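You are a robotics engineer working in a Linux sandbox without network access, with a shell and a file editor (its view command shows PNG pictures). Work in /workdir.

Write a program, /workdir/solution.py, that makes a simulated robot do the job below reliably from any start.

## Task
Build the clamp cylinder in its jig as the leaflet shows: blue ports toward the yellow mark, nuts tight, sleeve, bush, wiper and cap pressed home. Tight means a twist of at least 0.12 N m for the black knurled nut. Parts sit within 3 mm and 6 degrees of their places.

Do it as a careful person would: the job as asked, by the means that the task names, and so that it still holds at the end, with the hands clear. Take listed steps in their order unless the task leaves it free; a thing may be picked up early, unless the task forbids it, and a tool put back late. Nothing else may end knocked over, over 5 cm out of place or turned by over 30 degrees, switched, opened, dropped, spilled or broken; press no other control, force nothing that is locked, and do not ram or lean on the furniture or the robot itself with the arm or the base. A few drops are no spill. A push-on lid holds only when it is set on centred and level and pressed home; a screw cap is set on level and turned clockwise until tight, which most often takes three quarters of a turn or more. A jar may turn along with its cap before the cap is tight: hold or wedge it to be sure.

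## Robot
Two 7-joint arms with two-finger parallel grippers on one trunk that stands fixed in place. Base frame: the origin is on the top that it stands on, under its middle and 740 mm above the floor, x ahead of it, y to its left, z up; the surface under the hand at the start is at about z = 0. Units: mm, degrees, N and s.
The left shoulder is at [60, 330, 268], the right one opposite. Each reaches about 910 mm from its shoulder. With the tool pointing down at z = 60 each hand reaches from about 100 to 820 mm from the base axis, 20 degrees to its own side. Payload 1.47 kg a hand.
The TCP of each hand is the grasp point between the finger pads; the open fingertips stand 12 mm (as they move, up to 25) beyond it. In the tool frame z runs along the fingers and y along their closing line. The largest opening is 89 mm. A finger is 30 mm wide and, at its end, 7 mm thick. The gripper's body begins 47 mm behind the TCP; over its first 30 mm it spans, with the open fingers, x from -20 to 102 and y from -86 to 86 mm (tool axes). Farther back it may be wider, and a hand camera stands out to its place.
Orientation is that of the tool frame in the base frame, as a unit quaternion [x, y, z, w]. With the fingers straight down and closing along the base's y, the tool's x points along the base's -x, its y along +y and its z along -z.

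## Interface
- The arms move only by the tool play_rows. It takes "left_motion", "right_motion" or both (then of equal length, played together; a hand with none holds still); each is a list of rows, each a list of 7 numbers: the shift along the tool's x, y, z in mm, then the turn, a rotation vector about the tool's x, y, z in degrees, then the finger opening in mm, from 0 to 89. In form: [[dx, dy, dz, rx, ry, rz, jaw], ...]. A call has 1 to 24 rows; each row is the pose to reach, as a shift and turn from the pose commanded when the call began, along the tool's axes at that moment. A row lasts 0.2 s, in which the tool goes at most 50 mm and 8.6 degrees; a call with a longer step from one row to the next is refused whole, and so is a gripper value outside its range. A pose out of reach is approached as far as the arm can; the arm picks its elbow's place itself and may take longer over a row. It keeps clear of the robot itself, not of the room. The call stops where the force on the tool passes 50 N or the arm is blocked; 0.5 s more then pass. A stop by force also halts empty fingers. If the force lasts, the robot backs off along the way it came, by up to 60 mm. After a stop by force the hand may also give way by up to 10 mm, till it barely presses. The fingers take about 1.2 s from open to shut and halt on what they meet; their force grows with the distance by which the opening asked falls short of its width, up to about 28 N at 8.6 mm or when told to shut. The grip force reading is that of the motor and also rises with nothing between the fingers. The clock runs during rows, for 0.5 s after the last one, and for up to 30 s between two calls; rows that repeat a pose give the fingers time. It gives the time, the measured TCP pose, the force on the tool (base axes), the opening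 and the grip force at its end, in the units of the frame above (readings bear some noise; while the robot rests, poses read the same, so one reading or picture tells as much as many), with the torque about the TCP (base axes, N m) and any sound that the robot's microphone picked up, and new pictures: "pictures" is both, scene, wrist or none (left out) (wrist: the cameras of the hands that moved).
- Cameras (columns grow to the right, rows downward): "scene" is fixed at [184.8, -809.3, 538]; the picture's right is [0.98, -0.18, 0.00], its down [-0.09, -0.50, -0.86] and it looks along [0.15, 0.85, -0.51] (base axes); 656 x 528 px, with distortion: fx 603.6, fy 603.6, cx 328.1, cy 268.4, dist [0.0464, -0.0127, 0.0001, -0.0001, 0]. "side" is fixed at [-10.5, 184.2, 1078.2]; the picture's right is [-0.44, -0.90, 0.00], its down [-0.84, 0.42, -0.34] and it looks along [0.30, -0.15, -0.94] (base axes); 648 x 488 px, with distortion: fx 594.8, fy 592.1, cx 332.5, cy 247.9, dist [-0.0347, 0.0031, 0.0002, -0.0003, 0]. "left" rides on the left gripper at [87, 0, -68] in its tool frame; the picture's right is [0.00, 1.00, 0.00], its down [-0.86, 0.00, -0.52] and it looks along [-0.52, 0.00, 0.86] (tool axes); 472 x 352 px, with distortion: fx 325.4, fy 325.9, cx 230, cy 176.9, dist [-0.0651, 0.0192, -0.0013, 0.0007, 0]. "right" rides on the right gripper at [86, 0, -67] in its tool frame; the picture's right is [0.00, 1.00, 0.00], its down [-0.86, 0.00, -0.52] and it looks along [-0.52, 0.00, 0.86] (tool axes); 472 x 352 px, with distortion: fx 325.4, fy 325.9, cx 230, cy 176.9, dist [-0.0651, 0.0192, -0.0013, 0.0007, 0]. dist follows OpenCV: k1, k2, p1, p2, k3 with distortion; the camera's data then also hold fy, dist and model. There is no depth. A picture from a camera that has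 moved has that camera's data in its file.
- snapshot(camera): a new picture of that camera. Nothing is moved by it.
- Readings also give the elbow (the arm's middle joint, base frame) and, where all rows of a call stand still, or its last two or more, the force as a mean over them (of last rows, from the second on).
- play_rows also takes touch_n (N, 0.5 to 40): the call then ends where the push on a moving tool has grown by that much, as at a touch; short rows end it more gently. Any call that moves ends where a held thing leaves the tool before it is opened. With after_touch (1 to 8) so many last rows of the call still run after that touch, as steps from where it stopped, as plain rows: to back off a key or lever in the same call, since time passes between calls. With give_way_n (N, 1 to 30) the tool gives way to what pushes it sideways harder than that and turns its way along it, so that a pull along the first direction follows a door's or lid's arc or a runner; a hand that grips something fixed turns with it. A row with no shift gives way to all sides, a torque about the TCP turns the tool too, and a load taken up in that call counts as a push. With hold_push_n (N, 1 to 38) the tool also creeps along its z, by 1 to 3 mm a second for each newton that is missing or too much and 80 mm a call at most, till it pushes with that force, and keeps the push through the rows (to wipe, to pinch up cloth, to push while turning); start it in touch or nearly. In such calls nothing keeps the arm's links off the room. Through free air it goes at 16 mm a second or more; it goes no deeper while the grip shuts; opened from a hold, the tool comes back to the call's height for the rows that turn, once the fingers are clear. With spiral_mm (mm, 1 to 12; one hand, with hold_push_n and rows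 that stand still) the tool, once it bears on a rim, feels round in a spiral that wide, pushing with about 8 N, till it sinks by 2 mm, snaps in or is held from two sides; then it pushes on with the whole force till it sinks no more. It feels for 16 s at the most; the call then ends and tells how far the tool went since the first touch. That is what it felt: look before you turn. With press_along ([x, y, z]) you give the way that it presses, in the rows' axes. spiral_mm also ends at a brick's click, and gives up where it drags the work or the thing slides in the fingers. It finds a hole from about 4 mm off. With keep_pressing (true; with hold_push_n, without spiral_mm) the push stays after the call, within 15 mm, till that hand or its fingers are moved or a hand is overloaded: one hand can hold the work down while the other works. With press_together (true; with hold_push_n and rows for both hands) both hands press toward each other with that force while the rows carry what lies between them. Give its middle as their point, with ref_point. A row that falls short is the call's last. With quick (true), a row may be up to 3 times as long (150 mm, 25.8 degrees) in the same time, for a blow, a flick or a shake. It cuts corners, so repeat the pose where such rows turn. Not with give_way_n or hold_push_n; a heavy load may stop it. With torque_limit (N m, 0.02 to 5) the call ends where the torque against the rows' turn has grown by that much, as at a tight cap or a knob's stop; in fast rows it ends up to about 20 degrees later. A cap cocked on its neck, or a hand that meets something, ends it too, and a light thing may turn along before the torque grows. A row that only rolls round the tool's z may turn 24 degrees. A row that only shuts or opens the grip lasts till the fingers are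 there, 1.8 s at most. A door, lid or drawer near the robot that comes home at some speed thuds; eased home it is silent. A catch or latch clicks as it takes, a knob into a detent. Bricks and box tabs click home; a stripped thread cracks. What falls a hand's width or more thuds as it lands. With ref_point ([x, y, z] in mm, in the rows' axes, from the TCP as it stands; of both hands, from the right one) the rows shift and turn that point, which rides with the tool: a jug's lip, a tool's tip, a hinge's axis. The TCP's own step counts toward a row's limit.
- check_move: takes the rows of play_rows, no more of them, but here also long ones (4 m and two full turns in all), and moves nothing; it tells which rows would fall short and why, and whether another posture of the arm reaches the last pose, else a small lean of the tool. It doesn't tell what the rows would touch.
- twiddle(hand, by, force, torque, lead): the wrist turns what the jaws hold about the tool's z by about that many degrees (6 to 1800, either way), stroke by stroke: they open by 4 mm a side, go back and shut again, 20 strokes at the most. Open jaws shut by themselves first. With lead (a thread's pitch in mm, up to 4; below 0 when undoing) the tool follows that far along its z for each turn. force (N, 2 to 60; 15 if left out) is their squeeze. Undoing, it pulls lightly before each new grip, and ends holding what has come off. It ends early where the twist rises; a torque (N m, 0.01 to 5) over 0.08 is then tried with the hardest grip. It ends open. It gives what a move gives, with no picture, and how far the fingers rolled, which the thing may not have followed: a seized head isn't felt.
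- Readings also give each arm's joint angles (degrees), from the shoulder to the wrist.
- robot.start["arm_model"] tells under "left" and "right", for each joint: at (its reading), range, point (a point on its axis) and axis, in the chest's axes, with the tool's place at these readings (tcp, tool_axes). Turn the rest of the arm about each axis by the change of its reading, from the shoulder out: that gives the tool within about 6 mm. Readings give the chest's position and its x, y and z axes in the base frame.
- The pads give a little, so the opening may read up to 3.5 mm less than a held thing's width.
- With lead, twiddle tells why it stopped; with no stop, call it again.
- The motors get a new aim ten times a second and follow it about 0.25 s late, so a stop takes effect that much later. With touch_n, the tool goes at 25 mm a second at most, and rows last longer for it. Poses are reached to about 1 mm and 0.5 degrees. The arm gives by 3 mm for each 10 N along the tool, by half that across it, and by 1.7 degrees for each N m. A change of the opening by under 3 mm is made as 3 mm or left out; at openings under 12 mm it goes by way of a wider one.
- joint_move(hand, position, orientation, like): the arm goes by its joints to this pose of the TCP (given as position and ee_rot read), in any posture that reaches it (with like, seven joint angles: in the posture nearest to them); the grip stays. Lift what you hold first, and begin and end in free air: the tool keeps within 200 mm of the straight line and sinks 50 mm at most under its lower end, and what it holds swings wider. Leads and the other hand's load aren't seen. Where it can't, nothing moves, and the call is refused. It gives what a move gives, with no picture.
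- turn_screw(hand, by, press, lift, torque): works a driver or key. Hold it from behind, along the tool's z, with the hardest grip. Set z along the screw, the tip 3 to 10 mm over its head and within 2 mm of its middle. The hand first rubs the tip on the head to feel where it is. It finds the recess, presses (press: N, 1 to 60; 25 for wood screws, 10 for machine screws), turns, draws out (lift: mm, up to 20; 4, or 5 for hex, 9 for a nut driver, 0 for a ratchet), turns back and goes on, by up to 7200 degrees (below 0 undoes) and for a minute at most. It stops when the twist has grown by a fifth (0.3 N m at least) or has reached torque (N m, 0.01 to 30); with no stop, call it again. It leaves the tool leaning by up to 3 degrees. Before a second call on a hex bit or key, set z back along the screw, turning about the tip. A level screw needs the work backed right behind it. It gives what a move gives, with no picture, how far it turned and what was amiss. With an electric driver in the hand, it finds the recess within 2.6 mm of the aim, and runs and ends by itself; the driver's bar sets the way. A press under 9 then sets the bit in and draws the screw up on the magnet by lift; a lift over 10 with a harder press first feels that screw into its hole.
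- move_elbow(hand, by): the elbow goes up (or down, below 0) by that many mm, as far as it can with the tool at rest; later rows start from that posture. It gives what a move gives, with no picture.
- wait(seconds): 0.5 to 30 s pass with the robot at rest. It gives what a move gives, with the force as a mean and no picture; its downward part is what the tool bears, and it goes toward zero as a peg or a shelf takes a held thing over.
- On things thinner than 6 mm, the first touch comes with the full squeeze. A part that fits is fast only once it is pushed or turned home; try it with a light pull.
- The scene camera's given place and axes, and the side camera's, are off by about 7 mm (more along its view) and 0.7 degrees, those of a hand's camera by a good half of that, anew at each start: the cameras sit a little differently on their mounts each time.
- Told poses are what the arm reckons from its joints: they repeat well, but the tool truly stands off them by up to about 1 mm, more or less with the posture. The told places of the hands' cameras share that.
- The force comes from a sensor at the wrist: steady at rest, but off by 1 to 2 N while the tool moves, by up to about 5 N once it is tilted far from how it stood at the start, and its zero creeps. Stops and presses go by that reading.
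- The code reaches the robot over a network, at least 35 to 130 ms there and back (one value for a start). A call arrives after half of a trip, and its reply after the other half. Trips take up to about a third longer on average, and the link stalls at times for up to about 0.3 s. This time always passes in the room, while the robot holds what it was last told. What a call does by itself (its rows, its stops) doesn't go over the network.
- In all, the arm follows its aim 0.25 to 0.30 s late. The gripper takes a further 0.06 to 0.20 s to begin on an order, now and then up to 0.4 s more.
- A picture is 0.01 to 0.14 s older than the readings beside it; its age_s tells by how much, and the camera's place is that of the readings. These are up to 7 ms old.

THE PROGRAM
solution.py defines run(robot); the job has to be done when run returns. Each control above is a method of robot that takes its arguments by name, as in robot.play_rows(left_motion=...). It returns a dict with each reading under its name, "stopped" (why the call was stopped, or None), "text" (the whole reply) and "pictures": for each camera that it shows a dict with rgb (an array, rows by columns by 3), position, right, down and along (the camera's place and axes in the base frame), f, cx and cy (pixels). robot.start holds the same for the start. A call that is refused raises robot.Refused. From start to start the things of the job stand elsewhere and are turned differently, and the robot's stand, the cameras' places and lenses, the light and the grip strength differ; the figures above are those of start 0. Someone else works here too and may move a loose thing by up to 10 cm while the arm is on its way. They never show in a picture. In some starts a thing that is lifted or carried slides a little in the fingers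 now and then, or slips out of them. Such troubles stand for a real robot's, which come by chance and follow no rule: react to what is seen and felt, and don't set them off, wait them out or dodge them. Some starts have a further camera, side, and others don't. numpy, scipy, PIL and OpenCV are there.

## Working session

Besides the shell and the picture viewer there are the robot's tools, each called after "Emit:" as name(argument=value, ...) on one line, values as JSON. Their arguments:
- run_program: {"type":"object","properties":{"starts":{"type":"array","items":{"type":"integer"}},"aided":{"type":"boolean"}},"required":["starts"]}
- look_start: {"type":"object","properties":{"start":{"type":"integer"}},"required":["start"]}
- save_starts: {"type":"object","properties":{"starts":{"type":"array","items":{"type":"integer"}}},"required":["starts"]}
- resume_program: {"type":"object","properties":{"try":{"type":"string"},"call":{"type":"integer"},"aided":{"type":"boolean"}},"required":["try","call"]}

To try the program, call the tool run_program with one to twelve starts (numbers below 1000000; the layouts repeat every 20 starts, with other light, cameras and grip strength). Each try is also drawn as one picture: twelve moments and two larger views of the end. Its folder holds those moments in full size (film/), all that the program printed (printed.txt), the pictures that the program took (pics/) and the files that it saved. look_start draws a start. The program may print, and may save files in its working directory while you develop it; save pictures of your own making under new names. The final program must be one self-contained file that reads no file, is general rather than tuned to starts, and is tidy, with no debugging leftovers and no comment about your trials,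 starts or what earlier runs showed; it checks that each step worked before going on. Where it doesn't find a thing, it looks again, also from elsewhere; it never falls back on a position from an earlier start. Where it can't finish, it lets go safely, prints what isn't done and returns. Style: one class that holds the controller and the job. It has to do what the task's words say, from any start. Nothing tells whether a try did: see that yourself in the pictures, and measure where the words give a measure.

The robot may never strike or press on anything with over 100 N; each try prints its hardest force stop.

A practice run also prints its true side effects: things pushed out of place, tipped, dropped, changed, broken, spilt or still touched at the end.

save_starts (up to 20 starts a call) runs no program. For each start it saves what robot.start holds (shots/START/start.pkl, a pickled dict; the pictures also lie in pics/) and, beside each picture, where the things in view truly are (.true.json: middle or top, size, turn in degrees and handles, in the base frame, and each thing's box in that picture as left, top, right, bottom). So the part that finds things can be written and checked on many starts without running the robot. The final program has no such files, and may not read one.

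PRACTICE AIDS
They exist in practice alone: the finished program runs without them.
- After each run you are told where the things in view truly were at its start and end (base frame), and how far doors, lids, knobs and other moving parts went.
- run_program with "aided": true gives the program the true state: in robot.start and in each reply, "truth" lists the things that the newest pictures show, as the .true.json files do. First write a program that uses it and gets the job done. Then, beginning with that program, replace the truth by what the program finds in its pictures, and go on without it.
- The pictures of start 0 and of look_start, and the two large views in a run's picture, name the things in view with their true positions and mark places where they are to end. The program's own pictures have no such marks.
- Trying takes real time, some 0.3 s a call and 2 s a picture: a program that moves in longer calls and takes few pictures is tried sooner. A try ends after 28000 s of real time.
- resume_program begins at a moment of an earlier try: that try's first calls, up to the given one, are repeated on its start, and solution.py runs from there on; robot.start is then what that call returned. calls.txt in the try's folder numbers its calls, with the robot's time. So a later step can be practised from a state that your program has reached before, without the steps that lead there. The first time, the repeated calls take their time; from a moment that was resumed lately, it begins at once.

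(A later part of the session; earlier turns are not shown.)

```bash
cd /workdir; cat src/70_job.py
```

```text
    # ------------------------------------------------------------ keeping track of the bench

    def arm_bases(self):
        return ([prism(self.arms[hand].point[0], 0, 0, 0, 68, 0, 60) for hand in HANDS]
                + [prism(self.arms[hand].point[0], 0, 0, 0, 60, 0, 200) for hand in HANDS]
                + [prism((20, 0), 0, 0, 0, 58, 0, 200)])

    def things(self, without=None):
        """The solids of everything that stands on the bench."""
        parts = [part for part in self.loose + self.built if part is not without]
        return self.furniture.floors + self.furniture.solids + [s for part in parts for s in solids_of(part)]

    def obstacles(self, without=None):
        return self.things(without) + self.arm_bases()

    def missing(self):
        """How many parts of each name have not been located."""
        known = [part.name for part in self.loose + self.built + [self.held] if part and part is not self.unseen]
        return {name: kind.count - known.count(name) for name, kind in PARTS.items()}

    def add_parts(self, views, window=None, earlier_views=(), least=0.0):
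        """Takes note of the missing parts that the views show; doubtful ones get a closer look."""
        wanted, has_fallen = self.missing(), window is not None
        # A part may have fallen onto a ring, so rings are left out only where they could be taken for it.
        known = [part for part in self.loose if not PARTS[part.name].is_ring
                 or any(map(wanted.get, (part.name, "nut", TAKEN_FOR.get(part.name))))]
        known = self.arm_bases() + [solid for part in known + self.built for solid in solids_of(part)]
        found = find_parts(views, wanted, self.furniture, known, window, earlier_views)
        found = [part for part in found if part.quality > least]
        for part in found:
            part.at_start, part.views = not has_fallen, best_views(views, part.position) * has_fallen
            settled = refit(best_views(views, part.position), part, self.furniture.floors)
            if settled.match > part.match - 0.15:
                part.position, part.axes = settled.position, settled.axes
        self.loose += found
        for part in found:
            if part.quality < 0.95 or has_fallen:
                view = self.look_closer(part)
                if view and not self.measure(part, view):
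                    self.loose.remove(part)
                    self.furniture.spots.append(prism(part.position, 0, 0, 0, 4, *[part.position[2]] * 2))

    def look_closer(self, part):
        """A close picture of a part, from another side than the last one."""
        seen_from = bearing(part.position - part.views[-1].origin) if part.views else 90 * len(part.failures)
        return (self.look_at(part.position, 240, leans=(0, 15, -15), yaws=seen_from + np.arange(60, 301, 15))
                or self.look_at(part.position, 280, leans=(15, 0, 31, -15, -30, 50)))

    def take_stock(self):
        self.views = self.survey()
        self.furniture = find_furniture(self.views, self.jig)
        plan = Plan(self.views, (100, -600), (700, 600), 5.0)
        self.bare = plan.points[ndimage.uniform_filter(plan.layer("wood", 0), 9) > 0.9]
        self.add_parts(self.views)
        self.search(self.jig.middle, lambda: not any(self.missing().values()))
        for part in self.loose:
            self.first_places.setdefault(part.name, []).extend(solids_of(part))

    def search(self, near, satisfied, earlier_views=()):
        """Looks for missing parts from more and more places, round a point first.

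        Only a clear sighting ends the search early; without one, the likeliest of all is taken.
        """
        spots = [self.on_jig(x, y) for x in (-250, -60, 130, 320) for y in range(-600, 601, 200)]
        spots = [at_height(near, 0)] * 2 + sorted(spots, key=lambda spot: apart(spot, near))
        views = []
        for k, spot in enumerate(spot for spot in spots if spot[0] > 0):
            if satisfied():
                return
            side = np.arange(0, 180, 15) + 180 * (k % 2)
            view = (self.look_at(spot, 330, leans=(15, 31, 0, -15), yaws=side)
                    or self.look_at(spot, 440, leans=(0, 15, 31, -15, 50)))
            if view:
                views.append(view)
                self.add_parts(views[-4:], (spot[:2] - 260, spot[:2] + 260), earlier_views, 0.9)
        if views and not satisfied():
            self.add_parts(views, BENCH, earlier_views)

    def look_for(self, part):
        """Looks for a part that has gone astray. What looked like it at the start, in another place, is not it."""
        earlier_views = copies(self.views)
        hide_solids(earlier_views, self.first_places.get(part.name, []), 6)
        self.search(part.position, lambda: not self.missing()[part.name], earlier_views)

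    def measure(self, part, view, may_be_hidden=False):
        """Refines a loose part's pose from a close view; tells whether it is there."""
        views, floors = copies([view]), self.furniture.floors
        corners = np.vstack([corners for corners, _ in outlines_of(part.name, lie_of(part.axes))])
        if may_be_hidden and not np.all(in_picture(view, project(view, part.position + corners @ part.axes.T))):
            return True
        hide_solids(views, self.furniture.spots[:6], 1.0)
        found = refit(views, part, floors)
        lie, doubt = lie_of(part.axes), 0.15
        least = 0.13 if is_faint(part.name, lie) else 0.3
        if (part.views or found.match < least + 0.1) and not may_be_hidden:
            way = "either" if "either" in PARTS[part.name].patterns else "upright" if lie else "fallen"
            yaw = bearing(part.axes[:, 0 if lie else 2])
            other = settle(part.views[-2:] + views, part.name, way, part.position, yaw, floors, True)
            if other and other.match > found.match + (-doubt if part.views else doubt):
                found = other
        if found.match < least or found.seen < 12:
            return may_be_hidden
        if abs(found.axes[:, 2] @ part.axes[:, 2]) < 0.7:
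            part.oriented, part.either_end = False, part.name in EITHER_END
        elif found.axes[:, 2] @ part.axes[:, 2] < 0 and -1 not in PARTS[part.name].outlines:
            found.axes = found.axes @ FLIP
        part.position, part.axes, part.views = found.position, found.axes, part.views and part.views + views
        return True

    def orient(self, part):
        """Turns a part's axes toward a cover's port, or the cap's open end; tells whether that was found."""
        kind = PARTS[part.name]
        if part.oriented or not (kind.period or part.name == "cap"):
            return True
        views = list(part.views or self.views * part.at_start)
        turns = ([turn_z(90 * quarter) for quarter in range(4)] if kind.period
                 else [np.eye(3), FLIP])
        for attempt in range(len(turns) + 2):
            verdicts = [shows_mark(views, part, part.axes @ turn) for turn in turns]
            if True in verdicts or (verdicts.count(None) == 1 and (attempt or len(turns) == 2)):
                part.axes = part.axes @ turns[verdicts.index(True in verdicts or None)]
                part.oriented = True
                break
            unseen = [turn for turn, verdict in zip(turns, verdicts) if verdict is None] or turns
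            middle, normal = marked_face(part, part.axes @ unseen[attempt % len(unseen)])
            view = self.look_at(middle, 230, leans=(0, -15, 15, -30), yaws=bearing(-normal) + np.arange(-45, 46, 15))
            if view and not self.measure(part, view):
                self.lose_sight_of(part)
                break
            views += [view] if view else []
        return part.oriented

    # ------------------------------------------------------------ planning

    def free_seats(self, step):
        """The step's part as it can come to sit; a cover's x runs through its port."""
        taken = [part.corner for part in self.built]
        corners = [at for at in map(tuple, TIE_RODS) if at not in taken] if step.name == "nut" else [(0, 0, 0)]
        return [Record(name=step.name, position=self.on_jig(*corner) + UP * (step.foot + PARTS[step.name].height / 2),
                       axes=turn_z(self.jig.yaw + 180), corner=corner) for corner in corners]

    def seen_by(self, hand, point):
        """A point of the jig as that hand finds it."""
        return point + self.jig_by[hand] - self.jig.middle

    def ways_to_seat(self, held, step, without=None):
        """The ways to let go of the held part over its place in the cylinder."""
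        releases = []
        for seat in self.free_seats(step):
            if PARTS[step.name].period:
                frames = [seat.axes @ held.axes.T]
            else:
                frames = [frame for end in ((1, -1) if held.either_end else (1,))
                          for frame in frames_for(held, end, self.jig.yaw + np.arange(0, 360, 15))]
            for release in list_releases(held, frames, seat.position, self.obstacles(without), step.drops):
                release.seat = seat
                releases.append(release)
        return releases

    def spot_costs(self, name, lie, near, without=None):
        """How ill each bare point of the bench suits a part: it wants room round it, and both hands near."""
        kind, solids = PARTS[name], self.obstacles(without)[1:]
        room = np.minimum(distances(self.bare, solids).min(1), np.linalg.norm(self.bare - self.jig.middle, axis=1) - 90)
        room = room - max(kind.radius, 0 if lie else kind.height / 2)
        shoulders = np.array([self.arms[hand].point[0] for hand in HANDS])
        spans = np.linalg.norm(self.bare[:, None] - shoulders, axis=2)
        costs = (np.maximum(75 - room, 0) / 20 + np.linalg.norm(self.bare - near, axis=1) / 400
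                 + np.maximum(spans.max(1) - 620, 0) / 150 + np.maximum(300 - spans.min(1), 0) / 50)
        return np.where(room < 15, np.inf, costs)

    def ways_to_drag(self, part):
        """The ways to draw a part that lies on the bench itself to a better place nearby."""
        paths = self.bare - at_height(part.position, 0)
        costs = self.spot_costs(part.name, lie_of(part.axes), part.position, part)
        costs[(np.linalg.norm(paths, axis=1) > 170) | (np.linalg.norm(paths, axis=1) < 30)] = np.inf
        sectors, drags = np.degrees(np.arctan2(paths[:, 1], paths[:, 0])) // 10, []
        for sector in np.unique(sectors[np.isfinite(costs)]) if lowest_point(part) < 5 else ():
            best = np.where(sectors == sector, costs, np.inf).argmin()
            for drag in list_drags(part, paths[best], self.obstacles(part)):
                drag.cost += costs[best]
                drags.append(drag)
        return drags

    def ways_aside(self, held, lie, near, without=None):
        """The ways to set the held part down with that lie on a free piece of the bench."""
        kind, costs = PARTS[held.name], self.spot_costs(held.name, lie, near, without)
        releases = []
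        for _ in range(4):
            spot, cost = self.bare[costs.argmin()], costs.min()
            costs[np.linalg.norm(self.bare - spot, axis=1) < 70] = np.inf
            middle = spot + UP * (kind.height / 2 if lie else kind.radius)
            for release in list_releases(held, frames_for(held, lie, range(0, 360, 30)), middle,
                                         self.obstacles(without), (0, 2, 5, 8, 11)):
                release.cost += cost
                releases.append(release)
        return releases

    def in_reach(self, hand, stations, without=None):
        """The stations that the hand reaches, each with its posture and whole cost, the best first."""
        if not stations:
            return []
        costs, postures = reach_costs(self.arms[hand], stations, self.things(without))
        options = [Record(**{**vars(station), "hand": hand, "posture": posture, "cost": station.cost + cost})
                   for station, cost, posture in zip(stations, costs, postures) if np.isfinite(station.cost + cost)]
        return sorted(options, key=lambda option: option.cost)

    def choose_grasp(self, part, onward, spare=False):
        """The best grasp of a part from which `onward(held)` has a way to go on; None if there is none."""
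        distinct = {}
        for grasp in list_grasps(part, self.furniture.floors, self.obstacles(part), spare):
            distinct.setdefault((grasp.yaw, grasp.lean, grasp.aside), grasp)
        grasps = [grasp for hand in HANDS for grasp in self.in_reach(hand, list(distinct.values()), part)]
        for grasp in grasps:
            grasp.cost += self.doubt(grasp.hand, grasp.posture)
            grasp.cost += sum(0.7 * (hand == grasp.hand) + 3 * (abs(wrap(yaw - grasp.yaw)) < 20 and lean == grasp.lean)
                              for hand, yaw, lean in part.failures)
        best, least, onward_costs = None, np.inf, {}
        round_and_upright = abs(part.axes[2, 2]) > 0.99 and not PARTS[part.name].period
        for grasp in sorted(grasps, key=lambda grasp: grasp.cost):
            if best and grasp.cost > least - min(onward_costs.values()) + 1:
                break
            key = (grasp.hand, grasp.lean, grasp.aside, 0 if round_and_upright else grasp.yaw)
            if key not in onward_costs:
                held = held_as(part, grasp.position, grasp.axes, grasp.closed)
                onward_costs[key] = min([release.cost + self.doubt(grasp.hand, release.posture)
                                         for release in self.in_reach(grasp.hand, onward(held), part)] + [np.inf])
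            if grasp.cost + onward_costs[key] < least:
                best, least = grasp, grasp.cost + onward_costs[key]
        return best

    # ------------------------------------------------------------ picking and setting down

    def lose_sight_of(self, part):
        """Looks for a part that isn't where it was."""
        self.loose.remove(part)
        self.look_for(part)
        for other in self.loose:
            if other.name == part.name and apart(other.position, part.position) < 8:
                other.failures = part.failures

    def pick(self, part, grasp):
        """Takes a part, measuring it again on the way down; tells whether the hand holds it."""
        hand, point = grasp.hand, grip_point(part)
        near = max(40, max(solid[7] for solid in solids_of(part)) + 20 - point[2] + grasp.depth)
        lengthwise = 0 if lie_of(part.axes) and not is_askew(part) else 2
        planned_yaw, planned_rise = grasp.yaw - bearing(part.axes[:, lengthwise]), math.asin(0.999 * part.axes[2, 2])
        part.failures.append((hand, grasp.yaw, grasp.lean))
        for height in (near + 55, near):
            position, axes = grasp_pose(part, grasp)
            if height > near and grasp.lean < -20:
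                view = self.look_at(point, 220, [hand], (0, -15, 15))
            elif height > near or grasp.lean < -20:
                if not self.come_down(hand, position + UP * height, axes, grasp.posture):
< truncated lines 254-413 >
...== step.name for part in self.loose))
        parts = sorted((part for part in self.loose if part.name == step.name),
                       key=lambda part: (len(part.failures), part.either_end, apart(part.position, self.jig.middle)))
        if not parts:
            raise Unfinished(f"the {step.name} was not found")
        for part in parts:
            if PARTS[part.name].period and lie_of(part.axes) < 1:
                continue
            grasp = self.orient(part) and self.choose_grasp(part, lambda held: self.ways_to_seat(held, step, part))
            if part not in self.loose:
                return False
            if grasp:
                return self.pick(part, grasp)
        if not any(map(self.move_aside, parts)) and not any(map(self.free_up, parts)):
            parts[0].failures.append((None, 0, 0))
            if self.is_still_there(parts[0]):
                self.drag(parts[0])
        return False

    # ------------------------------------------------------------ putting parts in

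    def lower(self, hand, goal, slack):
        """Lowers the held part, feeling round for the way where it is held up; gives how far above the goal it ends."""
        across = self.aim[hand][1][:, 1]
        ahead = np.cross(across, UP)
        centre, lowest, tries = np.array(goal), np.inf, 0
        target = centre
        while tries < len(FEELS):
            rest = self.force(hand)
            self.feel(hand, target)
            left = self.pose(hand)[0][2] - goal[2]
            if left < slack:
                break
            if left < lowest - 3:
                centre, lowest, tries = target, left, 0
            push = at_height(self.force(hand) - rest, 0)
            if np.linalg.norm(push) > 2 and tries < 4:
                target = target + 0.7 * unit(push)
            else:
                target = centre + FEELS[tries][0] * ahead + FEELS[tries][1] * across
            tries += 1
            self.shift(hand, UP * 3)
            self.move(hand, at_height(target, self.aim[hand][0][2]))
        return left

    def insert(self, step):
        """Puts the held part into its place and lets go; gives its seat, or None where it had to be put aside."""
        held, hand = self.held, self.held.hand
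        rise = step.entry - step.foot
        release = self.go_over(self.in_reach(hand, self.ways_to_seat(held, step)), lambda way: rise + 22 - way.drop)
        if release is None:
            return self.put_aside()
        if (release.axes @ held.axes)[2, 2] < 0:
            held.axes, held.lie = held.axes @ FLIP, -held.lie
        self.follow_slide()
        seat = release.seat
        axes = squared(release.axes, held, seat)
        home = self.seen_by(hand, seat.position) - axes @ held.position
        self.move(hand, home + UP * (rise + 5), axes, step=10)
        self.move(hand)
        rest = self.force(hand)
        left = self.lower(hand, home + UP * (release.drop - 2 * (release.drop == 0)), step.slack)
        # Only one end of a nut catches on the thread; the other slides down without bearing on it.
        wrong_end = step.name == "nut" and held.either_end and left < 2.3 and self.force(hand)[2] - rest[2] < 1.6
        if left >= step.slack or wrong_end:
            self.feel(hand, at_height(self.aim[hand][0], home[2] + rise + 5), 15.0, 6.0)
            if wrong_end:
                held.axes, held.lie, held.either_end = held.axes @ FLIP, -held.lie, False
            return self.put_aside()
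        self.let_go(release.opening)
        self.shift(hand, UP * 12, step=6)
        return seat

    def sight(self, step, seat):
        """The pose of a part in the cylinder; None where it shows there from no side."""
        sides = list(self.jig.yaw + np.arange(0, 360, 90))
        leans = (-15, 0, -25) if seat.name == "gasket" else (-35, -25, -15, 0)  # from low down the boss hides a gasket
        for attempt in range(3):
            view = None
            if PARTS[seat.name].period and attempt == 0:
                view = self.look_at(seat.position, 230, leans=leans, yaws=self.jig.yaw + np.arange(-45, 46, 15))
            view = view or self.look_at(seat.position, 230, leans=leans, yaws=sides)
            if view is None:
                break
            found = find_seated(view, step, self.seen_by(view.camera, seat.position), seat.axes)
            if found:
                return found
            sides.remove(min(sides, key=lambda yaw: abs(wrap(yaw - bearing(seat.position - view.origin)))))
        return None

    def nudge(self, ring, seat, attempt):
        """Frees a ring that hangs askew on a boss by pushing its low side in with the slanted fingertips.

        On the rod's taller hub that side is also lifted, so that the other slips off, and then pressed down.
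        """
        low, kind, is_gasket = bearing(ring.axes[:, 2]), PARTS[seat.name], seat.name == "gasket"
        level, poses = max(2.5 - attempt, 0) if is_gasket else -1.5, []
        for azimuth in self.jig.yaw + np.arange(0, 360, 90):
            corner = seat.position + (kind.radius + 6) * heading(azimuth) + UP * level
            poses += [(corner - axes @ [edge, 0, finger_reach(0)], axes, 0, (wrap(azimuth - low) / 25) ** 2)
                      for axes, edge in ((tool_axes(azimuth + 180, -30), -15), (tool_axes(azimuth, 30), 15))]
        station = self.station(poses)
        hand, inward = station.hand, -unit(at_height(station.position - seat.position, 0))
        self.feel(hand, station.position, 3.0)
        self.feel(hand, self.aim[hand][0] + 8.5 * inward, 2.0, 1.5)
        if not is_gasket:
            self.feel(hand, self.aim[hand][0] + 0.5 * inward + 6.5 * UP, 6.0, 1.5)
        self.shift(hand, -5 * inward, step=2.5)
        self.shift(hand, UP * 14, step=7)
        if not is_gasket:
            self.feel(hand, station.position + 10.5 * inward + 20 * UP, 3.0)
            self.feel(hand, station.position + 10.5 * inward + 7 * UP, 3.0, 2.0)
        self.shift(hand, UP * 15, step=8)

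    def sits(self, step, seat):
        """Looks at a part that has gone into the cylinder and levels it; tells whether it is in its place."""
        self.built.append(seat)
        for attempt in range(5):
            found = self.sight(step, seat)
            if found is None:
                self.unseen = seat
                self.look_for(seat)
                is_elsewhere, self.unseen = not self.missing()[seat.name], None
                if is_elsewhere:
                    self.built.remove(seat)
                else:
                    self.doubts.append(f"the {seat.name} was not seen in its place")
                return not is_elsewhere
            if found.amiss:
                self.built.remove(seat)
                self.loose.append(loose_part(seat.name, found.position, found.axes))
                if step.name == "nut" and found.position[2] < NUT_CAUGHT:
                    self.loose[-1].axes, self.loose[-1].either_end = found.axes @ FLIP, False
                return False
            if found.tilt < 5 or step.pressed:
                return True
            self.nudge(found, seat, attempt)
        self.doubts.append(f"the {seat.name} did not lie flat")
        return True

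    def seat_below(self, step, part):
        """The free seat over which a part has left the fingers, if there is one."""
        seats = [seat for seat in self.free_seats(step) if apart(seat.position, part.position) < 12]
        return seats[0] if seats and part.name == step.name else None

    # ------------------------------------------------------------ pressing and screwing

    def station(self, poses):
        """Brings whichever hand suits best over one of the (position, axes, opening, cost) poses; gives that one."""
        options = []
        for hand in HANDS:
            stations = [Record(position=self.seen_by(hand, position), axes=axes, opening=opening,
                               cost=cost + 0.5 * (hand in self.parked)) for position, axes, opening, cost in poses]
            for station in stations:
                gap = clearance(GRIPPER_BODY, station.position[None], station.axes[None], self.obstacles())
                station.cost += crowding(gap)[0]
            options += self.in_reach(hand, stations)
        option = self.go_over(options, lambda option: max(30, 195 - option.position[2]))
        if option is None:
            raise Unfinished("the cylinder could not be reached")
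        self.grip(option.hand, option.opening)
        return option

    def push_down(self, hand, force):
        """Presses straight down for a moment, giving way to the sides."""
        axes = self.aim[hand][1]
        self.call("play_rows", **{f"{hand}_motion": [[0, 0, 0, 0, 0, 0, self.jaw[hand]]] * 8}, hold_push_n=force,
                  press_along=(axes.T @ -UP).tolist(), give_way_n=1)

    def press_home(self, step, may_be_home):
        """Presses a part down with the fingertips until it snaps in; it may have done so as it was set on."""
        top, snaps = self.on_jig(0, 0, step.foot + PARTS[step.name].height + 1.2), self.snaps
        if step.name == "sleeve":
            frames = [tool_axes(self.jig.yaw + turn, -35) for turn in range(45, 360, 90)]
            poses = [(top - axes @ [14, 0, finger_reach(13.5) - 1], axes, 13.5, 0) for axes in frames]
        else:
            opening = 0 if step.name == "cap" else 14
            poses = [(top + UP * finger_reach(opening), tool_axes(self.jig.yaw + turn), opening, 0)
                     for turn in range(0, 360, 90)]
        for _ in range(3):
            station = self.station(poses)
            hand = station.hand
            self.feel(hand, station.position + UP * 6, 3.0)
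            self.feel(hand, station.position - UP * 4, 3.0, 1.5)
            for force in (10, 18, 26) if may_be_home else (10, 18, 26, 34):
                if self.snaps == snaps:
                    self.push_down(hand, force)
            self.aim[hand] = self.pose(hand)
            self.shift(hand, UP * 14, step=5)
            self.aim[hand] = self.pose(hand)
            self.grip(hand, station.opening + 10)
            self.feel(hand, self.aim[hand][0] + UP * 20, 6.0, 5.0)
            if self.snaps > snaps or may_be_home:
                return
        raise Unfinished(f"the {step.name} did not snap home")

    def over_nut(self, nut, height):
        """Brings open fingers down round a nut whose middle is at that height; gives the hand."""
        tangent = bearing(nut.position - self.jig.middle)
        position = at_height(nut.position, height + 21)
        station = self.station([(position, tool_axes(tangent + turn), 22, 0) for turn in (0, 180)])
        if not self.feel(station.hand, station.position):
            raise Unfinished("the fingers did not get round a nut")
        return station.hand

    def roll(self, hand, angle, **options):
        """Rolls the tool clockwise, following the thread."""
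        position, axes = self.aim[hand]
        shares = np.arange(1, math.ceil(abs(angle) / 23.9) + 1) / math.ceil(abs(angle) / 23.9)
        return self.play(hand, [(position, axes @ turn_z(angle * share)) for share in shares], **options)

    def run_down(self, nut):
        """Spins a nut down until it nearly bears on the cover."""
        hand = self.over_nut(nut, NUT_CAUGHT)
        self.roll(hand, -60)
        stroke = ([[0, 0, 0, 0, 0, 0, 13]] + [[0, 0, k / 15, 0, 0, 24 * k, 13] for k in (1, 2, 3, 4, 5, 5)]
                  + [[0, 0, 1 / 3, 0, 0, 24 * k, 21] for k in (5, 4, 3, 2, 1, 0)])
        for _ in range(17):
            if self.call("play_rows", **{f"{hand}_motion": stroke}, torque_limit=0.08)["stopped"]:
                break
        self.aim[hand] = self.pose(hand)
        self.grip(hand, 22)
        self.shift(hand, UP * 25, step=10)

    def tighten(self, nut):
        """Turns a nut until the twist is well over what is asked; gives how far it still went."""
        hand, rolled = self.over_nut(nut, nut.position[2] + 0.5), 0
        for _ in range(5):
            reply = self.call("twiddle", hand=hand, by=540, force=15, torque=0.2, lead=1)
            rolled += reply.get("fingers rolled", 0)
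            if "torque asked for" in str(reply["stopped"]):
                break
        else:
            raise Unfinished("a nut did not get tight")
        self.aim[hand] = self.pose(hand)
        self.grip(hand, 22)
        self.shift(hand, UP * 25, step=10)
        return rolled

    def tighten_all(self):
        """Tightens the nuts crosswise, and goes round again as long as one of them gives."""
        nuts = [part for corner in TIE_RODS for part in self.built if part.corner == tuple(corner)]
        for _ in range(3):
            if max([self.tighten(nut) for nut in nuts]) < 40:
                return

    # ------------------------------------------------------------ the job

    def install(self, step):
        for _ in range(14):
            snaps = self.snaps
            try:
                seat = self.fetch(step) and self.insert(step)
            except Lost:
                part = self.lost_part()
                seat = self.seat_below(step, part) or self.look_for(part)
            if seat and self.sits(step, seat):
                break
        else:
            raise Unfinished(f"the {step.name} could not be put in")
        if step.pressed:
            self.press_home(step, self.snaps > snaps)
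        if step.name == "nut":
            self.run_down(self.built[-1])
            if [part.name for part in self.built].count("nut") == 4:
                self.tighten_all()

    def build(self):
        self.take_stock()
        self.clear_jig()
        for step in STEPS:
            self.install(step)
            self.done += 1

    def let_go_safely(self):
        """Sets down what a hand still holds, if need be where it came from."""
        try:
            self.put_aside()
        except Unfinished:
            held, hand = self.held, self.held.hand
            axes = self.aim[hand][1]
            self.rise(hand)
            self.move(hand, at_height(held.came_from - axes @ held.position, self.aim[hand][0][2]))
            self.feel(hand, at_height(self.aim[hand][0], 0))
            self.let_go(held.width + 10)

    def run(self):
        """Does the job, leaves the hands clear of it, and tells what is not done."""
        try:
            self.build()
        except (Unfinished, self.robot.Refused) as reason:
            print(f"Stopped: {reason}. Not done: {', '.join(step.name for step in STEPS[self.done:])}.")
        try:
            if self.held:
                self.let_go_safely()
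        except Lost:
            print(f"The {self.lost_part().name} slipped out of the fingers.")
        for hand in HANDS:
            self.park(hand)
        for doubt in self.doubts:
            print(f"In doubt: {doubt}.")
        if self.done == len(STEPS):
            print("The cylinder is built.")


def run(robot):
    CylinderBuilder(robot).run()
```

```bash
cd /workdir; sed -n 250,418p src/70_job.py
```

```text
            if height > near and grasp.lean < -20:
                view = self.look_at(point, 220, [hand], (0, -15, 15))
            elif height > near or grasp.lean < -20:
                if not self.come_down(hand, position + UP * height, axes, grasp.posture):
                    return False
                view = self.look(hand)
            else:
                self.jaw[hand] = grasp.opening
                self.move(hand, position + UP * height, axes, step=20)
                view = self.look(hand)
            if view and not self.measure(part, view, grasp.lean < -20 and height == near):
                self.lose_sight_of(part)
                return False
            yaw, grasp.yaw = grasp.yaw, planned_yaw + bearing(part.axes[:, lengthwise])
            if (np.linalg.norm(grip_point(part) - point) > 6 or abs(wrap(grasp.yaw - yaw)) > 20
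                    or abs(math.asin(0.999 * part.axes[2, 2]) - planned_rise) > 0.15):
                part.failures.pop()
                return False
        position, axes = grasp_pose(part, grasp)
        self.grip(hand, grasp.opening)
        self.move(hand, position + UP * 25, axes, step=10)
        swing = finger_reach(grasp.closed) - finger_reach(grasp.opening)
        self.feel(hand, position - UP * grasp.flat * (swing + 4), 3.0 if grasp.flat else 5.0)
        if self.pose(hand)[0][2] - position[2] > (0 if grasp.flat else 2.5):
            return False
        if grasp.flat:
            self.move(hand, self.pose(hand)[0] + UP * (0.3 + swing / 2))
        _, width, _, squeeze = grip_for(part)
        self.grip(hand, squeeze)
        self.move(hand)
        if not (squeeze + 0.5 if part.name == "gasket" else width - 6) < self.opening(hand) < grasp.width + 2.5:
            self.grip(hand, grasp.opening + 6)
            return False
        self.held = held_as(part, *self.pose(hand), self.opening(hand))
        self.held.position[1] = 0
        vars(self.held).update(hand=hand, oriented=part.oriented, came_from=part.position, lie=lie_of(part.axes))
        self.loose.remove(part)
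        self.held.first_seen = self.see_held()
        self.shift(hand, UP * 15, step=8)
        return True

    def see_held(self):
        """The pose in which the hand's camera sees a cover that hangs along the fingers; None for any other part."""
        held = self.held
        if not PARTS[held.name].period or held.axes[2, 2] > -0.8:
            return None
        guess = getattr(held, "first_seen", None) or held
        found = fit([in_tool_frame(self.look(held.hand))], outlines_of(held.name, 1), guess.position, guess.axes,
                    (2, 0.5, 3, 1, 3, 3), (14, 7, 3, 2))
        return found if found.match > 0.45 else None

    def follow_slide(self):
        """Takes account of how far the held part has slid in the fingers since it was gripped."""
        held, before = self.held, self.held.first_seen
        now = before and self.see_held()
        if now:
            turn = Rotation.from_matrix(now.axes @ before.axes.T)
            if np.linalg.norm(now.position - before.position) > 3 or turn.magnitude() > 0.045:
                held.position, held.axes = held.position + now.position - before.position, turn.as_matrix() @ held.axes
                held.first_seen = now

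    def lost_part(self):
        """Gives the part that has left the fingers, at the place where it did."""
        held, self.held = self.held, None
        position, axes = self.pose(held.hand)
        return loose_part(held.name, position + axes @ held.position, axes @ held.axes)

    def let_go(self, opening):
        """Opens the hand; gives the part at the place where it was let go."""
        held, part = self.held, self.lost_part()
        part.either_end, part.oriented = held.either_end, held.oriented
        self.grip(held.hand, opening)
        self.move(held.hand)
        return part

    def put_aside(self):
        """Sets the held part down on the bench."""
        held, hand = self.held, self.held.hand
        for lie in next_lies(held.name, held.lie):
            release = self.go_over(self.in_reach(hand, self.ways_aside(held, lie, held.came_from)), lambda _: 20)
            if release:
                break
        else:
            raise Unfinished(f"no free place was found for the {held.name}")
        self.feel(hand, release.position - UP * 1.5, 3.0)
        part = self.let_go(release.opening)
        part.position, part.axes = laid_down(part, self.furniture.floors)
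        self.loose.append(part)
        self.shift(hand, UP * 20, step=10)

    def grasp_to_move(self, part):
        grasps = (self.choose_grasp(part, lambda held: self.ways_aside(held, lie, part.position, part), spare=True)
                  for lie in next_lies(part.name, lie_of(part.axes)))
        return next(filter(None, grasps), None)

    def move_aside(self, part):
        """Moves a loose part to a free place; tells whether there was a way to try it."""
        grasp = self.grasp_to_move(part)
        try:
            if grasp and self.pick(part, grasp):
                self.put_aside()
        except Lost:
            self.look_for(self.lost_part())
        return grasp is not None

    def free_up(self, part):
        """Moves a neighbour that keeps the hand off a part; tells whether there was one."""
        for other in sorted(self.loose, key=lambda other: apart(other.position, part.position)):
            if other is not part and apart(other.position, part.position) < 150:
                self.loose.remove(other)
                helps = self.grasp_to_move(part)
                self.loose.append(other)
                if helps and self.move_aside(other):
                    return True
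        return False

    def is_still_there(self, part):
        """Takes another look at a loose part, and looks for it if it has gone."""
        view = self.look_closer(part)
        if view and not self.measure(part, view):
            self.lose_sight_of(part)
        return part in self.loose

    def drag(self, part):
        """Draws a part that no grasp fits out into the open."""
        drags = self.ways_to_drag(part)
        drag = self.go_over([drag for hand in HANDS for drag in self.in_reach(hand, drags, part)], lambda _: 130)
        if drag is None:
            return
        self.grip(drag.hand, 0)
        self.move(drag.hand, drag.position + UP * 45, step=20)
        self.feel(drag.hand, drag.position - UP, 3.0)
        self.shift(drag.hand, drag.path - UP * 0.5, step=5, touch_n=12)
        self.shift(drag.hand, UP * 40, step=10)
        part.position = part.position + drag.path / 2
        self.lose_sight_of(part)

    def shielded(self, part):
        """Whether the cylinder would cover a loose part, or leave no easy way to take it."""
        if distances(self.jig.middle, solids_of(part)).min() < 62:
            return True
        if part.name == "end cover" or apart(part.position, self.jig.middle) > 200:
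            return False
        fixed = self.furniture.floors + self.furniture.solids + self.arm_bases()
        built = prism(self.jig.middle, self.jig.yaw, 29, 29, 2, 0, 159)
        grasps = list_grasps(part, self.furniture.floors, fixed + [built])
        return not any(option.cost < 3 for hand in HANDS for option in self.in_reach(hand, grasps[:150], part))

    def clear_jig(self):
        """Takes away the parts that lie on the jig or so near that the cylinder would shield them."""
        judged = {}
        for _ in range(24):
            judged.update({part: self.shielded(part) for part in self.loose if part not in judged})
            in_the_way = sorted((part for part in self.loose if judged[part] and len(part.failures) < 4),
                                key=lambda part: (len(part.failures), -part.position[2]))
            if not any(map(self.move_aside, in_the_way)) and not any(map(self.free_up, in_the_way)):
                break
        if any(distances(self.jig.middle, solids_of(part)).min() < 43 for part in self.loose):
            raise Unfinished("the jig could not be cleared")

    def fetch(self, step):
        """Gets the step's part into a hand so that it can be put in; tells whether that is done."""
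        if not any(part.name == step.name for part in self.loose):
            self.search(self.jig.middle, lambda: any(part.name == step.name for part in self.loose))
        parts = sorted((part for part in self.loose if part.name == step.name),
                       key=lambda part: (len(part.failures), part.either_end, apart(part.position, self.jig.middle)))
        if not parts:
            raise Unfinished(f"the {step.name} was not found")
        for part in parts:
```

```bash
cd /workdir; sed -n 1,300p src/45_parts.py
```

```text
# ---------------------------------------------------------------- what the things look like
#
# A kind of thing has its origin in its middle and its z along its axis, upward as it is built in.
#   solids:   upright prisms (x, y, half width, rounding, low, high) that hold it
#   outlines: (convex corners, contrast) that it shows upright (1), lying (0) and upside down (-1)
#   patterns: (colour, height, area, weight) layers that it shows from above, for each way to lie
#   side:     the height of its middle while it lies, and how far its top then dips

def annulus(inner, outer):
    return lambda x, y: (np.hypot(x, y) >= inner) & (np.hypot(x, y) <= outer)


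def border(half_x, half_y, inner, outer, x0=0.0):
    """The band between two distances from a rectangle's edge; negative ones lie inside it."""
    def area(x, y):
        out = np.maximum(np.abs(x - x0) - half_x, np.abs(y) - half_y)
        return (out >= inner) & (out <= outer)
    return area


def at_tie_rods(x, y):
    return np.hypot(np.abs(x) - 22, np.abs(y) - 22) < 3


def square(z, half=29.0, chamfer=3.0):
    return np.vstack([box((-half, half), (chamfer - half, half - chamfer), [z]),
                      box((chamfer - half, half - chamfer), (-half, half), [z])])


def make_kind(height, solids, outlines, patterns, count=1, period=0, side=None, is_ring=False):
    radius = max(half + rounding for _, _, half, rounding, _, _ in solids)
    outlines = {lie: [(corners - UP * height / 2, contrast) for corners, contrast in shapes]
                for lie, shapes in outlines.items()}
    return Record(height=height, radius=radius, solids=solids, outlines=outlines, patterns=patterns,
                  count=count, period=period, side=side or (radius, 0), is_ring=is_ring)


def ring_kind(colour, contrast, radius, bore, profile, count=1):
    height = profile[-1][1]
    pattern = [(colour, height + 6, annulus(bore + 0.5, radius - 0.5), 1),
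               (colour, height + 6, annulus(radius + 3, radius + 7), -1),
               (colour, height + 6, annulus(0, max(bore - 3, 2)), -0.4)]
    on_edge = [(colour, radius, border(height / 2, radius, -99, -0.5), 1),
               (colour, radius, border(height / 2, radius, 8, 14), -1)]
    body = [(turned(*profile), contrast)]
    return make_kind(height, [(0, 0, 0, radius, 0, height)], {1: body, 0: body},
                     {"upright": pattern, "fallen": on_edge}, count, is_ring=True)


def plug_kind(colour, contrast, profile, bore, count=1, stands_on_head=False):
    radius, height = max(r for r, _ in profile), profile[-1][1]
    pattern = [(colour, 0.7 * height, annulus(bore, radius), 1),
               (colour, 0.7 * height, annulus(radius + 6, radius + 10), -1)]
    body = [(turned(*profile), contrast)]
    outlines = {1: body + [(circle(bore, height), DARKER)] * bool(bore), 0: body}
    if stands_on_head:
        outlines[-1] = body + [(circle(bore, 0), DARKER)]
    return make_kind(height, [(0, 0, 0, radius, 0, height)], outlines, {"either": pattern}, count)


def slab_pattern(z, half_x, half_y, x0=0.0):
    return [("grey", z, border(half_x, half_y, -99, -1, x0), 0.9), ("grey", z, border(half_x, half_y, 8, 16, x0), -0.8)]


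TIE_RODS = np.array([[22.0, 22, 0], [-22, -22, 0], [22, -22, 0], [-22, 22, 0]])
PARTS = {
    "end cover": make_kind(
        117, [(0, 0, 26, 3, 0, 20), (0, 0, 0, 20, 20, 29)] + [(x, y, 0, 3, 20, 117) for x, y, _ in TIE_RODS],
        {1: [(square(20), GREYER), (circle(20, 28), None), (circle(8.7, 28), DARKER)]
         + [(circle(2.2, 117, 12) + at, GREYER) for at in TIE_RODS],
         0: [(np.vstack([square(0), square(20)]), PALER)]
         + [(cylinder(2.7, 26, 117, 8) + at, PALER) for at in TIE_RODS]},
        {"upright": [("grey", 20, border(29, 29, -8, -2), 0.5), ("grey", 28, annulus(10, 19), 0.5),
                     ("grey", 20, border(29, 29, 4, 10), -0.8), ("shadow", 27, at_tie_rods, -0.5)],
         "fallen": slab_pattern(45, 10, 29, -48)
         + [("grey", 49, lambda x, y: border(40, 1.5, -9, 0, 15)(x, abs(y) - 22), 0.4)]},
        period=90, side=(27, 2.5)),
    "rod cover": make_kind(
        27, [(0, 0, 26, 3, 0, 27)],
        {1: [(square(27), GREYER), (circle(9.2, 27), DARKER)] + [(circle(3.7, 27, 16) + at, DARKER) for at in TIE_RODS],
         0: [(np.vstack([square(9), square(27)]), GREYER)],
         -1: [(square(9), GREYER), (circle(6.7, 0), DARKER)] + [(circle(3.7, 9, 16) + at, DARKER) for at in TIE_RODS]},
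        {"upright": [("grey", 27, border(29, 29, -16, -2), 0.8), ("grey", 27, border(29, 29, 4, 10), -0.8),
                     ("shadow", 27, at_tie_rods, 0.4)],
         "fallen": slab_pattern(45, 9, 29, 4.5)}, period=90),
    "barrel": make_kind(
        56, [(0, 0, 0, 23.5, 0, 56)],
        {1: [(circle(23.5, 56), GREYER), (circle(20.8, 56), DARKER)], 0: [(cylinder(23.5, 0, 56), GREYER)]},
        {"upright": [("grey", 56, annulus(20.5, 23.5), 1.2), ("grey", 56, annulus(27, 31), -0.6),
                     ("grey", 56, annulus(0, 17), -0.6)],
         "fallen": slab_pattern(30, 28, 22)}),
    "blue seal": ring_kind("blue", (-0.7, 0, 0.7), 19.5, 10.5, [(19, 0), (19.4, 3), (19, 6)]),
    "white ring": ring_kind("white", (0, 0.3, 0.7), 19.5, 10.5, [(19.4, 6)]),
    "gasket": ring_kind("dark", DARKER, 26, 20.5, [(25.8, 0), (26, 2), (25.8, 4)], count=2),
    "piston plate": ring_kind("dark", DARKER, 19, 6.5, [(18.6, 0), (18.6, 6)]),
    "wiper": ring_kind("green", (-0.6, 1, -0.4), 11.5, 6, [(9, 0), (11.4, 4.5), (11.4, 6.5), (10, 8)]),
    "piston rod": make_kind(
        127, [(0, 0, 0, 19.5, 12, 17), (0, 0, 0, 10, 0, 29), (0, 0, 0, 6, 29, 127)],
        {1: [(cylinder(18.8, 12, 17), GREYER), (circle(4.2, 127), GREYER)],
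         0: [(cylinder(19, 12, 17), PALER), (cylinder(5, 116, 127), PALER), (cylinder(6, 30, 114), PALER),
             (cylinder(8, 0, 8), PALER)]},
        {"upright": [("grey", 17, annulus(12, 18.5), 0.7), ("grey", 127, annulus(0, 4), 0.5),
                     ("grey", 17, annulus(23, 28), -0.7), ("grey", 127, annulus(11, 16), -0.3)],
         "lying": [("grey", 17, border(50, 3, -9, 0, 10), 0.8), ("grey", 17, border(3, 14, -9, 0, -47), 0.4),
                   ("grey", 17, border(56, 6, 4, 10, 7), -0.8)]}, side=(13, 7)),
    "bush": plug_kind("bronze", (0.8, -0.8, -0.2), [(9, 0), (13, 12), (13, 23)], 6.5, stands_on_head=True),
    "cap": plug_kind("red", (0.5, -1, 0.3), [(7.8, 0), (7.8, 17), (6.8, 18)], 0),
    "sleeve": plug_kind("brass", (0.1, 0.2, -1), [(9.7, 0), (10.1, 1), (10.1, 13), (9.7, 14)], 6.8),
    "nut": plug_kind("dark", DARKER, [(7.2, 0), (7.8, 0.7), (7.8, 19.3), (7.2, 20)], 0, count=4),
}

EITHER_END = ("nut", "sleeve", "barrel")  # both ends look alike
TAKEN_FOR = {"piston plate": "gasket", "wiper": "sleeve"}  # what a ring can be mistaken for

# What tells a part in the cylinder: the least match of its outline, and its colour along an arc
# that faces the camera (radius, height over its middle, half angle), with the least share of it.
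SIGNS = {
    "gasket": (0.25, "dark", 23.3, 2, 180, 0.28),
    "piston rod": (0.1,),
    "blue seal": (0.4, "blue", 15.5, 3, 180, 0.15),
    "white ring": (0.4, "white", 15.5, 3, 180, 0.4),
    "piston plate": (0.3, "dark", 18.7, 1.5, 24, 0.65),
    "sleeve": (0.18, "brass", 8.5, 7, 180, 0.15),
    "bush": (0.18, "bronze", 12.7, 6, 24, 0.5),
    "wiper": (0.22, "green", 9, 4, 180, 0.15),
    "cap": (0.45,),
}

# The trays: half sizes, the socket (x, y, radius), and the bars and pegs (x, y, half x, half y, top).
BAR_TOP = 26.0
TRAYS = (((85, 135), (42.5, 95, 8.5),
          [(x, y, 6, half, BAR_TOP) for x, y, half in
           ((-42.5, 95, 22), (-42.5, 5, 28), (42.5, 5, 28), (-42.5, -87, 22), (42.5, -87, 22))]),
         ((105, 65), (-25, 30, 10),
          [(25, 30, 6, 15, BAR_TOP)] + [(x, -30, 2.5, 2.5, 30) for x in (-75, -25, 25, 75)]))
LEAFLET = np.vstack([box((-6, 150), (-228, 228), [0]), box((115, 150), (-228, 228), [280])])


# ---------------------------------------------------------------- solids

def prism(middle, yaw, half_x, half_y, rounding, low, high):
    """An upright solid over a rounded rectangle, as a row of numbers."""
    return [middle[0], middle[1], yaw, half_x, half_y, rounding, low, high]


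def loose_part(name, position, axes):
    """A part outside the cylinder. `views` gathers the pictures of one that may rest in any way."""
    return Record(name=name, position=position, axes=axes, either_end=name in EITHER_END, oriented=False,
                  at_start=False, views=[], failures=[])


def lie_of(axes):
    """1 for a part that stands upright, -1 for one upside down, 0 for one that lies."""
    return int(np.sign(axes[2, 2])) if abs(axes[2, 2]) > 0.8 else 0


def is_askew(part):
    """Whether a ring leans on something."""
    return PARTS[part.name].is_ring and abs(part.axes[2, 2]) < 0.99


def solids_of(part):
    """The prisms that hold a part as it lies."""
    kind, found = PARTS[part.name], []
    for x, y, half, rounding, low, high in kind.solids:
        ends = part.position + (np.array([[x, y, low], [x, y, high]]) - UP * kind.height / 2) @ part.axes.T
        rise = (half + rounding) * np.linalg.norm(part.axes[:2, 2])
        heights = ends[:, 2].min() - rise, ends[:, 2].max() + rise
        if lie_of(part.axes) or kind.is_ring:
            found.append(prism(ends.mean(0), bearing(part.axes[:, 0]), half, half, rounding, *heights))
        else:
            found.append(prism(ends.mean(0), bearing(part.axes[:, 2]), apart(*ends) / 2, half + rounding, 0, *heights))
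    return found


def distances(points, solids):
    """How far each point lies outside each prism as seen from above; negative within."""
    x, y, yaw, half_x, half_y, rounding = np.array(solids, np.float32).reshape(-1, 8).T[:6]
    cos, sin = np.cos(np.radians(yaw)), np.sin(np.radians(yaw))
    dx, dy = points[..., :1].astype(np.float32) - x, points[..., 1:2].astype(np.float32) - y
    out_x, out_y = np.abs(dx * cos + dy * sin) - half_x, np.abs(dy * cos - dx * sin) - half_y
    return (np.hypot(np.maximum(out_x, 0), np.maximum(out_y, 0)) + np.minimum(np.maximum(out_x, out_y), 0)
            - rounding)


def ground_under(points, floors):
    return np.max((distances(points, floors) < 0) * np.array(floors)[:, 7], axis=-1)


def hide(views, corners):
    """Marks what a convex body covers in the views as of no further use."""
    for view in views:
        if np.any((corners - view.origin) @ view.axes[2] > 20):
            cv2.fillConvexPoly(view.blocked, cv2.convexHull(project(view, corners).round().astype(np.int32)), 255)


def hide_solids(views, solids, margin=2.0):
    for x, y, yaw, half_x, half_y, rounding, low, high in solids:
        corners = box((-half_x, half_x), (-half_y, half_y), (low, high)) @ turn_z(yaw).T + [x, y, 0]
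        hide(views, (corners[:, None] + circle(rounding + margin, 0, 16)).reshape(-1, 3))


def copies(views):
    """The same views, with masks of their own."""
    return [Record(**{**vars(view), "blocked": view.blocked.copy()}) for view in views]


# ---------------------------------------------------------------- finding things

class Plan:
    """Several views laid over one another, as seen from above at some height over the ground."""

    def __init__(self, views, low, high, cell, floors=None):
        self.views, self.cell = views, cell
        self.size = 4 * np.ceil((np.array(high) - low) / (4 * cell)).astype(int)
        self.points = box(*(start + cell * np.arange(n) for start, n in zip(low, self.size)), [0])
        self.points = self.points.reshape(*self.size, 3)
        self.shades, self.layers = {}, {}
        if floors:
            self.points[..., 2] = ground_under(self.points, floors)

    def layer(self, colour, z):
        """How much of a colour each cell shows at that height; 0 where no view covers it."""
        if (colour, z) not in self.layers:
            coarse = cv2.resize(self.points, None, fx=0.25, fy=0.25) + UP * z
            total = np.zeros((*self.size, 2), np.float32)
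            for k, view in enumerate(self.views):
                pixels = project(view, coarse)
                rows, columns = np.nonzero(in_picture(view, pixels, 0))
                if len(rows) == 0:
                    continue
                if (colour, k) not in self.shades:
                    self.shades[colour, k] = likeness(cv2.GaussianBlur(view.image, (3, 3), 0.6), colour)
                cells = np.s_[rows.min():rows.max() + 1, columns.min():columns.max() + 1]
                weight = (unit(view.origin - coarse[cells])[..., 2] ** 3 * 300 / (view.origin[2] - z)) ** 2
                pixels, weight = (cv2.resize(a.astype(np.float32), None, fx=4, fy=4) for a in (pixels[cells], weight))
                free = (view.blocked == 0).astype(np.float32)
                seen = cv2.remap(cv2.merge([self.shades[colour, k] * free, free]), pixels, None, cv2.INTER_LINEAR)
                total[tuple(slice(4 * c.start, 4 * c.stop) for c in cells)] += seen * weight[..., None]
            self.layers[colour, z] = total[..., 0] / np.maximum(total[..., 1], 1e-3)
        return self.layers[colour, z]

    def scores(self, pattern, yaw, reach):
        """How well a pattern, which spreads that far, fits at each cell."""
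        steps = self.cell * np.arange(-math.ceil(reach / self.cell), math.ceil(reach / self.cell) + 1)
        fine = (steps[:, None] + self.cell * np.array([-0.25, 0.25])).ravel()
        along = heading(yaw)
        x, y = along[0] * fine[:, None] + along[1] * fine, along[0] * fine - along[1] * fine[:, None]
        kernels = {}
        for colour, z, area, weight in pattern:
            kernel = area(x, y).reshape(len(steps), 2, len(steps), 2).mean((1, 3), np.float32)
            kernels[colour, z] = kernels.get((colour, z), 0) + kernel * weight / kernel.sum()
        return sum(cv2.filter2D(self.layer(*key), -1, kernel, borderType=cv2.BORDER_CONSTANT)
                   for key, kernel in kernels.items())

    def peaks(self, pattern, yaws, reach, count, least, earlier=None):
        """(score, point on the ground, yaw) of the places that fit a pattern best, less what an earlier plan scores."""
        best, best_yaw = np.zeros((2, *self.size), np.float32)
        for yaw in yaws:
            scores = self.scores(pattern, yaw, reach)
            if earlier:
                scores -= np.maximum(cv2.dilate(earlier.scores(pattern, yaw, reach), np.ones((7, 7))), 0)
            best_yaw[scores > best] = yaw
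            best = np.maximum(best, scores)
        found = []
        while len(found) < count and best.max() > least:
            row, column = np.unravel_index(best.argmax(), best.shape)
            found.append((best[row, column], self.points[row, column], float(best_yaw[row, column])))
            cv2.circle(best, (int(column), int(row)), round(0.6 * reach / self.cell), 0, -1)
        return found


def best_views(views, point, count=3):
    """The nearest views in which the point shows."""
    def shows(view):
        pixels = project(view, point + circle(8, 0, 6))
        return np.mean(in_picture(view, pixels, 6) & (sample(view.blocked, pixels) == 0)) > 0.6
    return sorted(filter(shows, views), key=lambda view: np.linalg.norm(view.origin - point))[:count]


def find_furniture(views, jig):
    """The fixed things: floors to lie on, solids to keep off, spots that look like parts, the leaflet."""
    plan = Plan(views, (-100, -900), (1000, 900), 7.0)
    floors = [prism((0, 0), 0, 5000, 5000, 0, 0, 0),
              prism(jig.middle - 7.5 * heading(jig.yaw), jig.yaw, 67.5, 70, 0, 0, JIG_TOP)]
    screws = box((-45, 45), (-55, 55), [0]) @ turn_z(jig.yaw).T + jig.middle
    spots = [prism(screw, 0, 0, 0, 5.5, JIG_TOP, JIG_TOP + 6) for screw in screws]
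    solids = spots + [prism(jig.middle + turn_z(jig.yaw + 90 * quarter) @ [34.8, side, 0], jig.yaw + 90 * quarter,
                            5.2, 6.6, 0, JIG_TOP, 22) for quarter in range(4) for side in (-18.1, 18.1)]
    for (half_x, half_y), (x, y, radius), stands in TRAYS:
        pattern = [("grey", TRAY_TOP, border(half_x, half_y, -22, -2), 1),
                   ("grey", TRAY_TOP, border(half_x, half_y, 4, 22), -1)]
        for _, middle, yaw in plan.peaks(pattern, range(0, 180, 5), math.hypot(half_x, half_y) + 30, 1, 0.65):
            edge = [(box((-half_x, half_x), (-half_y, half_y), [TRAY_TOP]), GREYER)]
            tray = fit(views, edge, middle, turn_z(yaw), (5, 5, 0, 0, 0, 3), (9, 4, 2))
            socket = [(circle(radius, TRAY_TOP) + [x, y, 0], DARKER)]
            axes = max((tray.axes, turn_z(180) @ tray.axes), key=lambda axes: fit(
                views, socket, tray.position, axes, (1, 1, 0, 0, 0, 0), (3,)).match)
            floors.append(prism(tray.position, bearing(axes[:, 0]), half_x, half_y, 0, 0, TRAY_TOP))
            spots.append(prism(tray.position + axes @ [x, y, 0], 0, 0, 0, radius, TRAY_TOP, TRAY_TOP))
```

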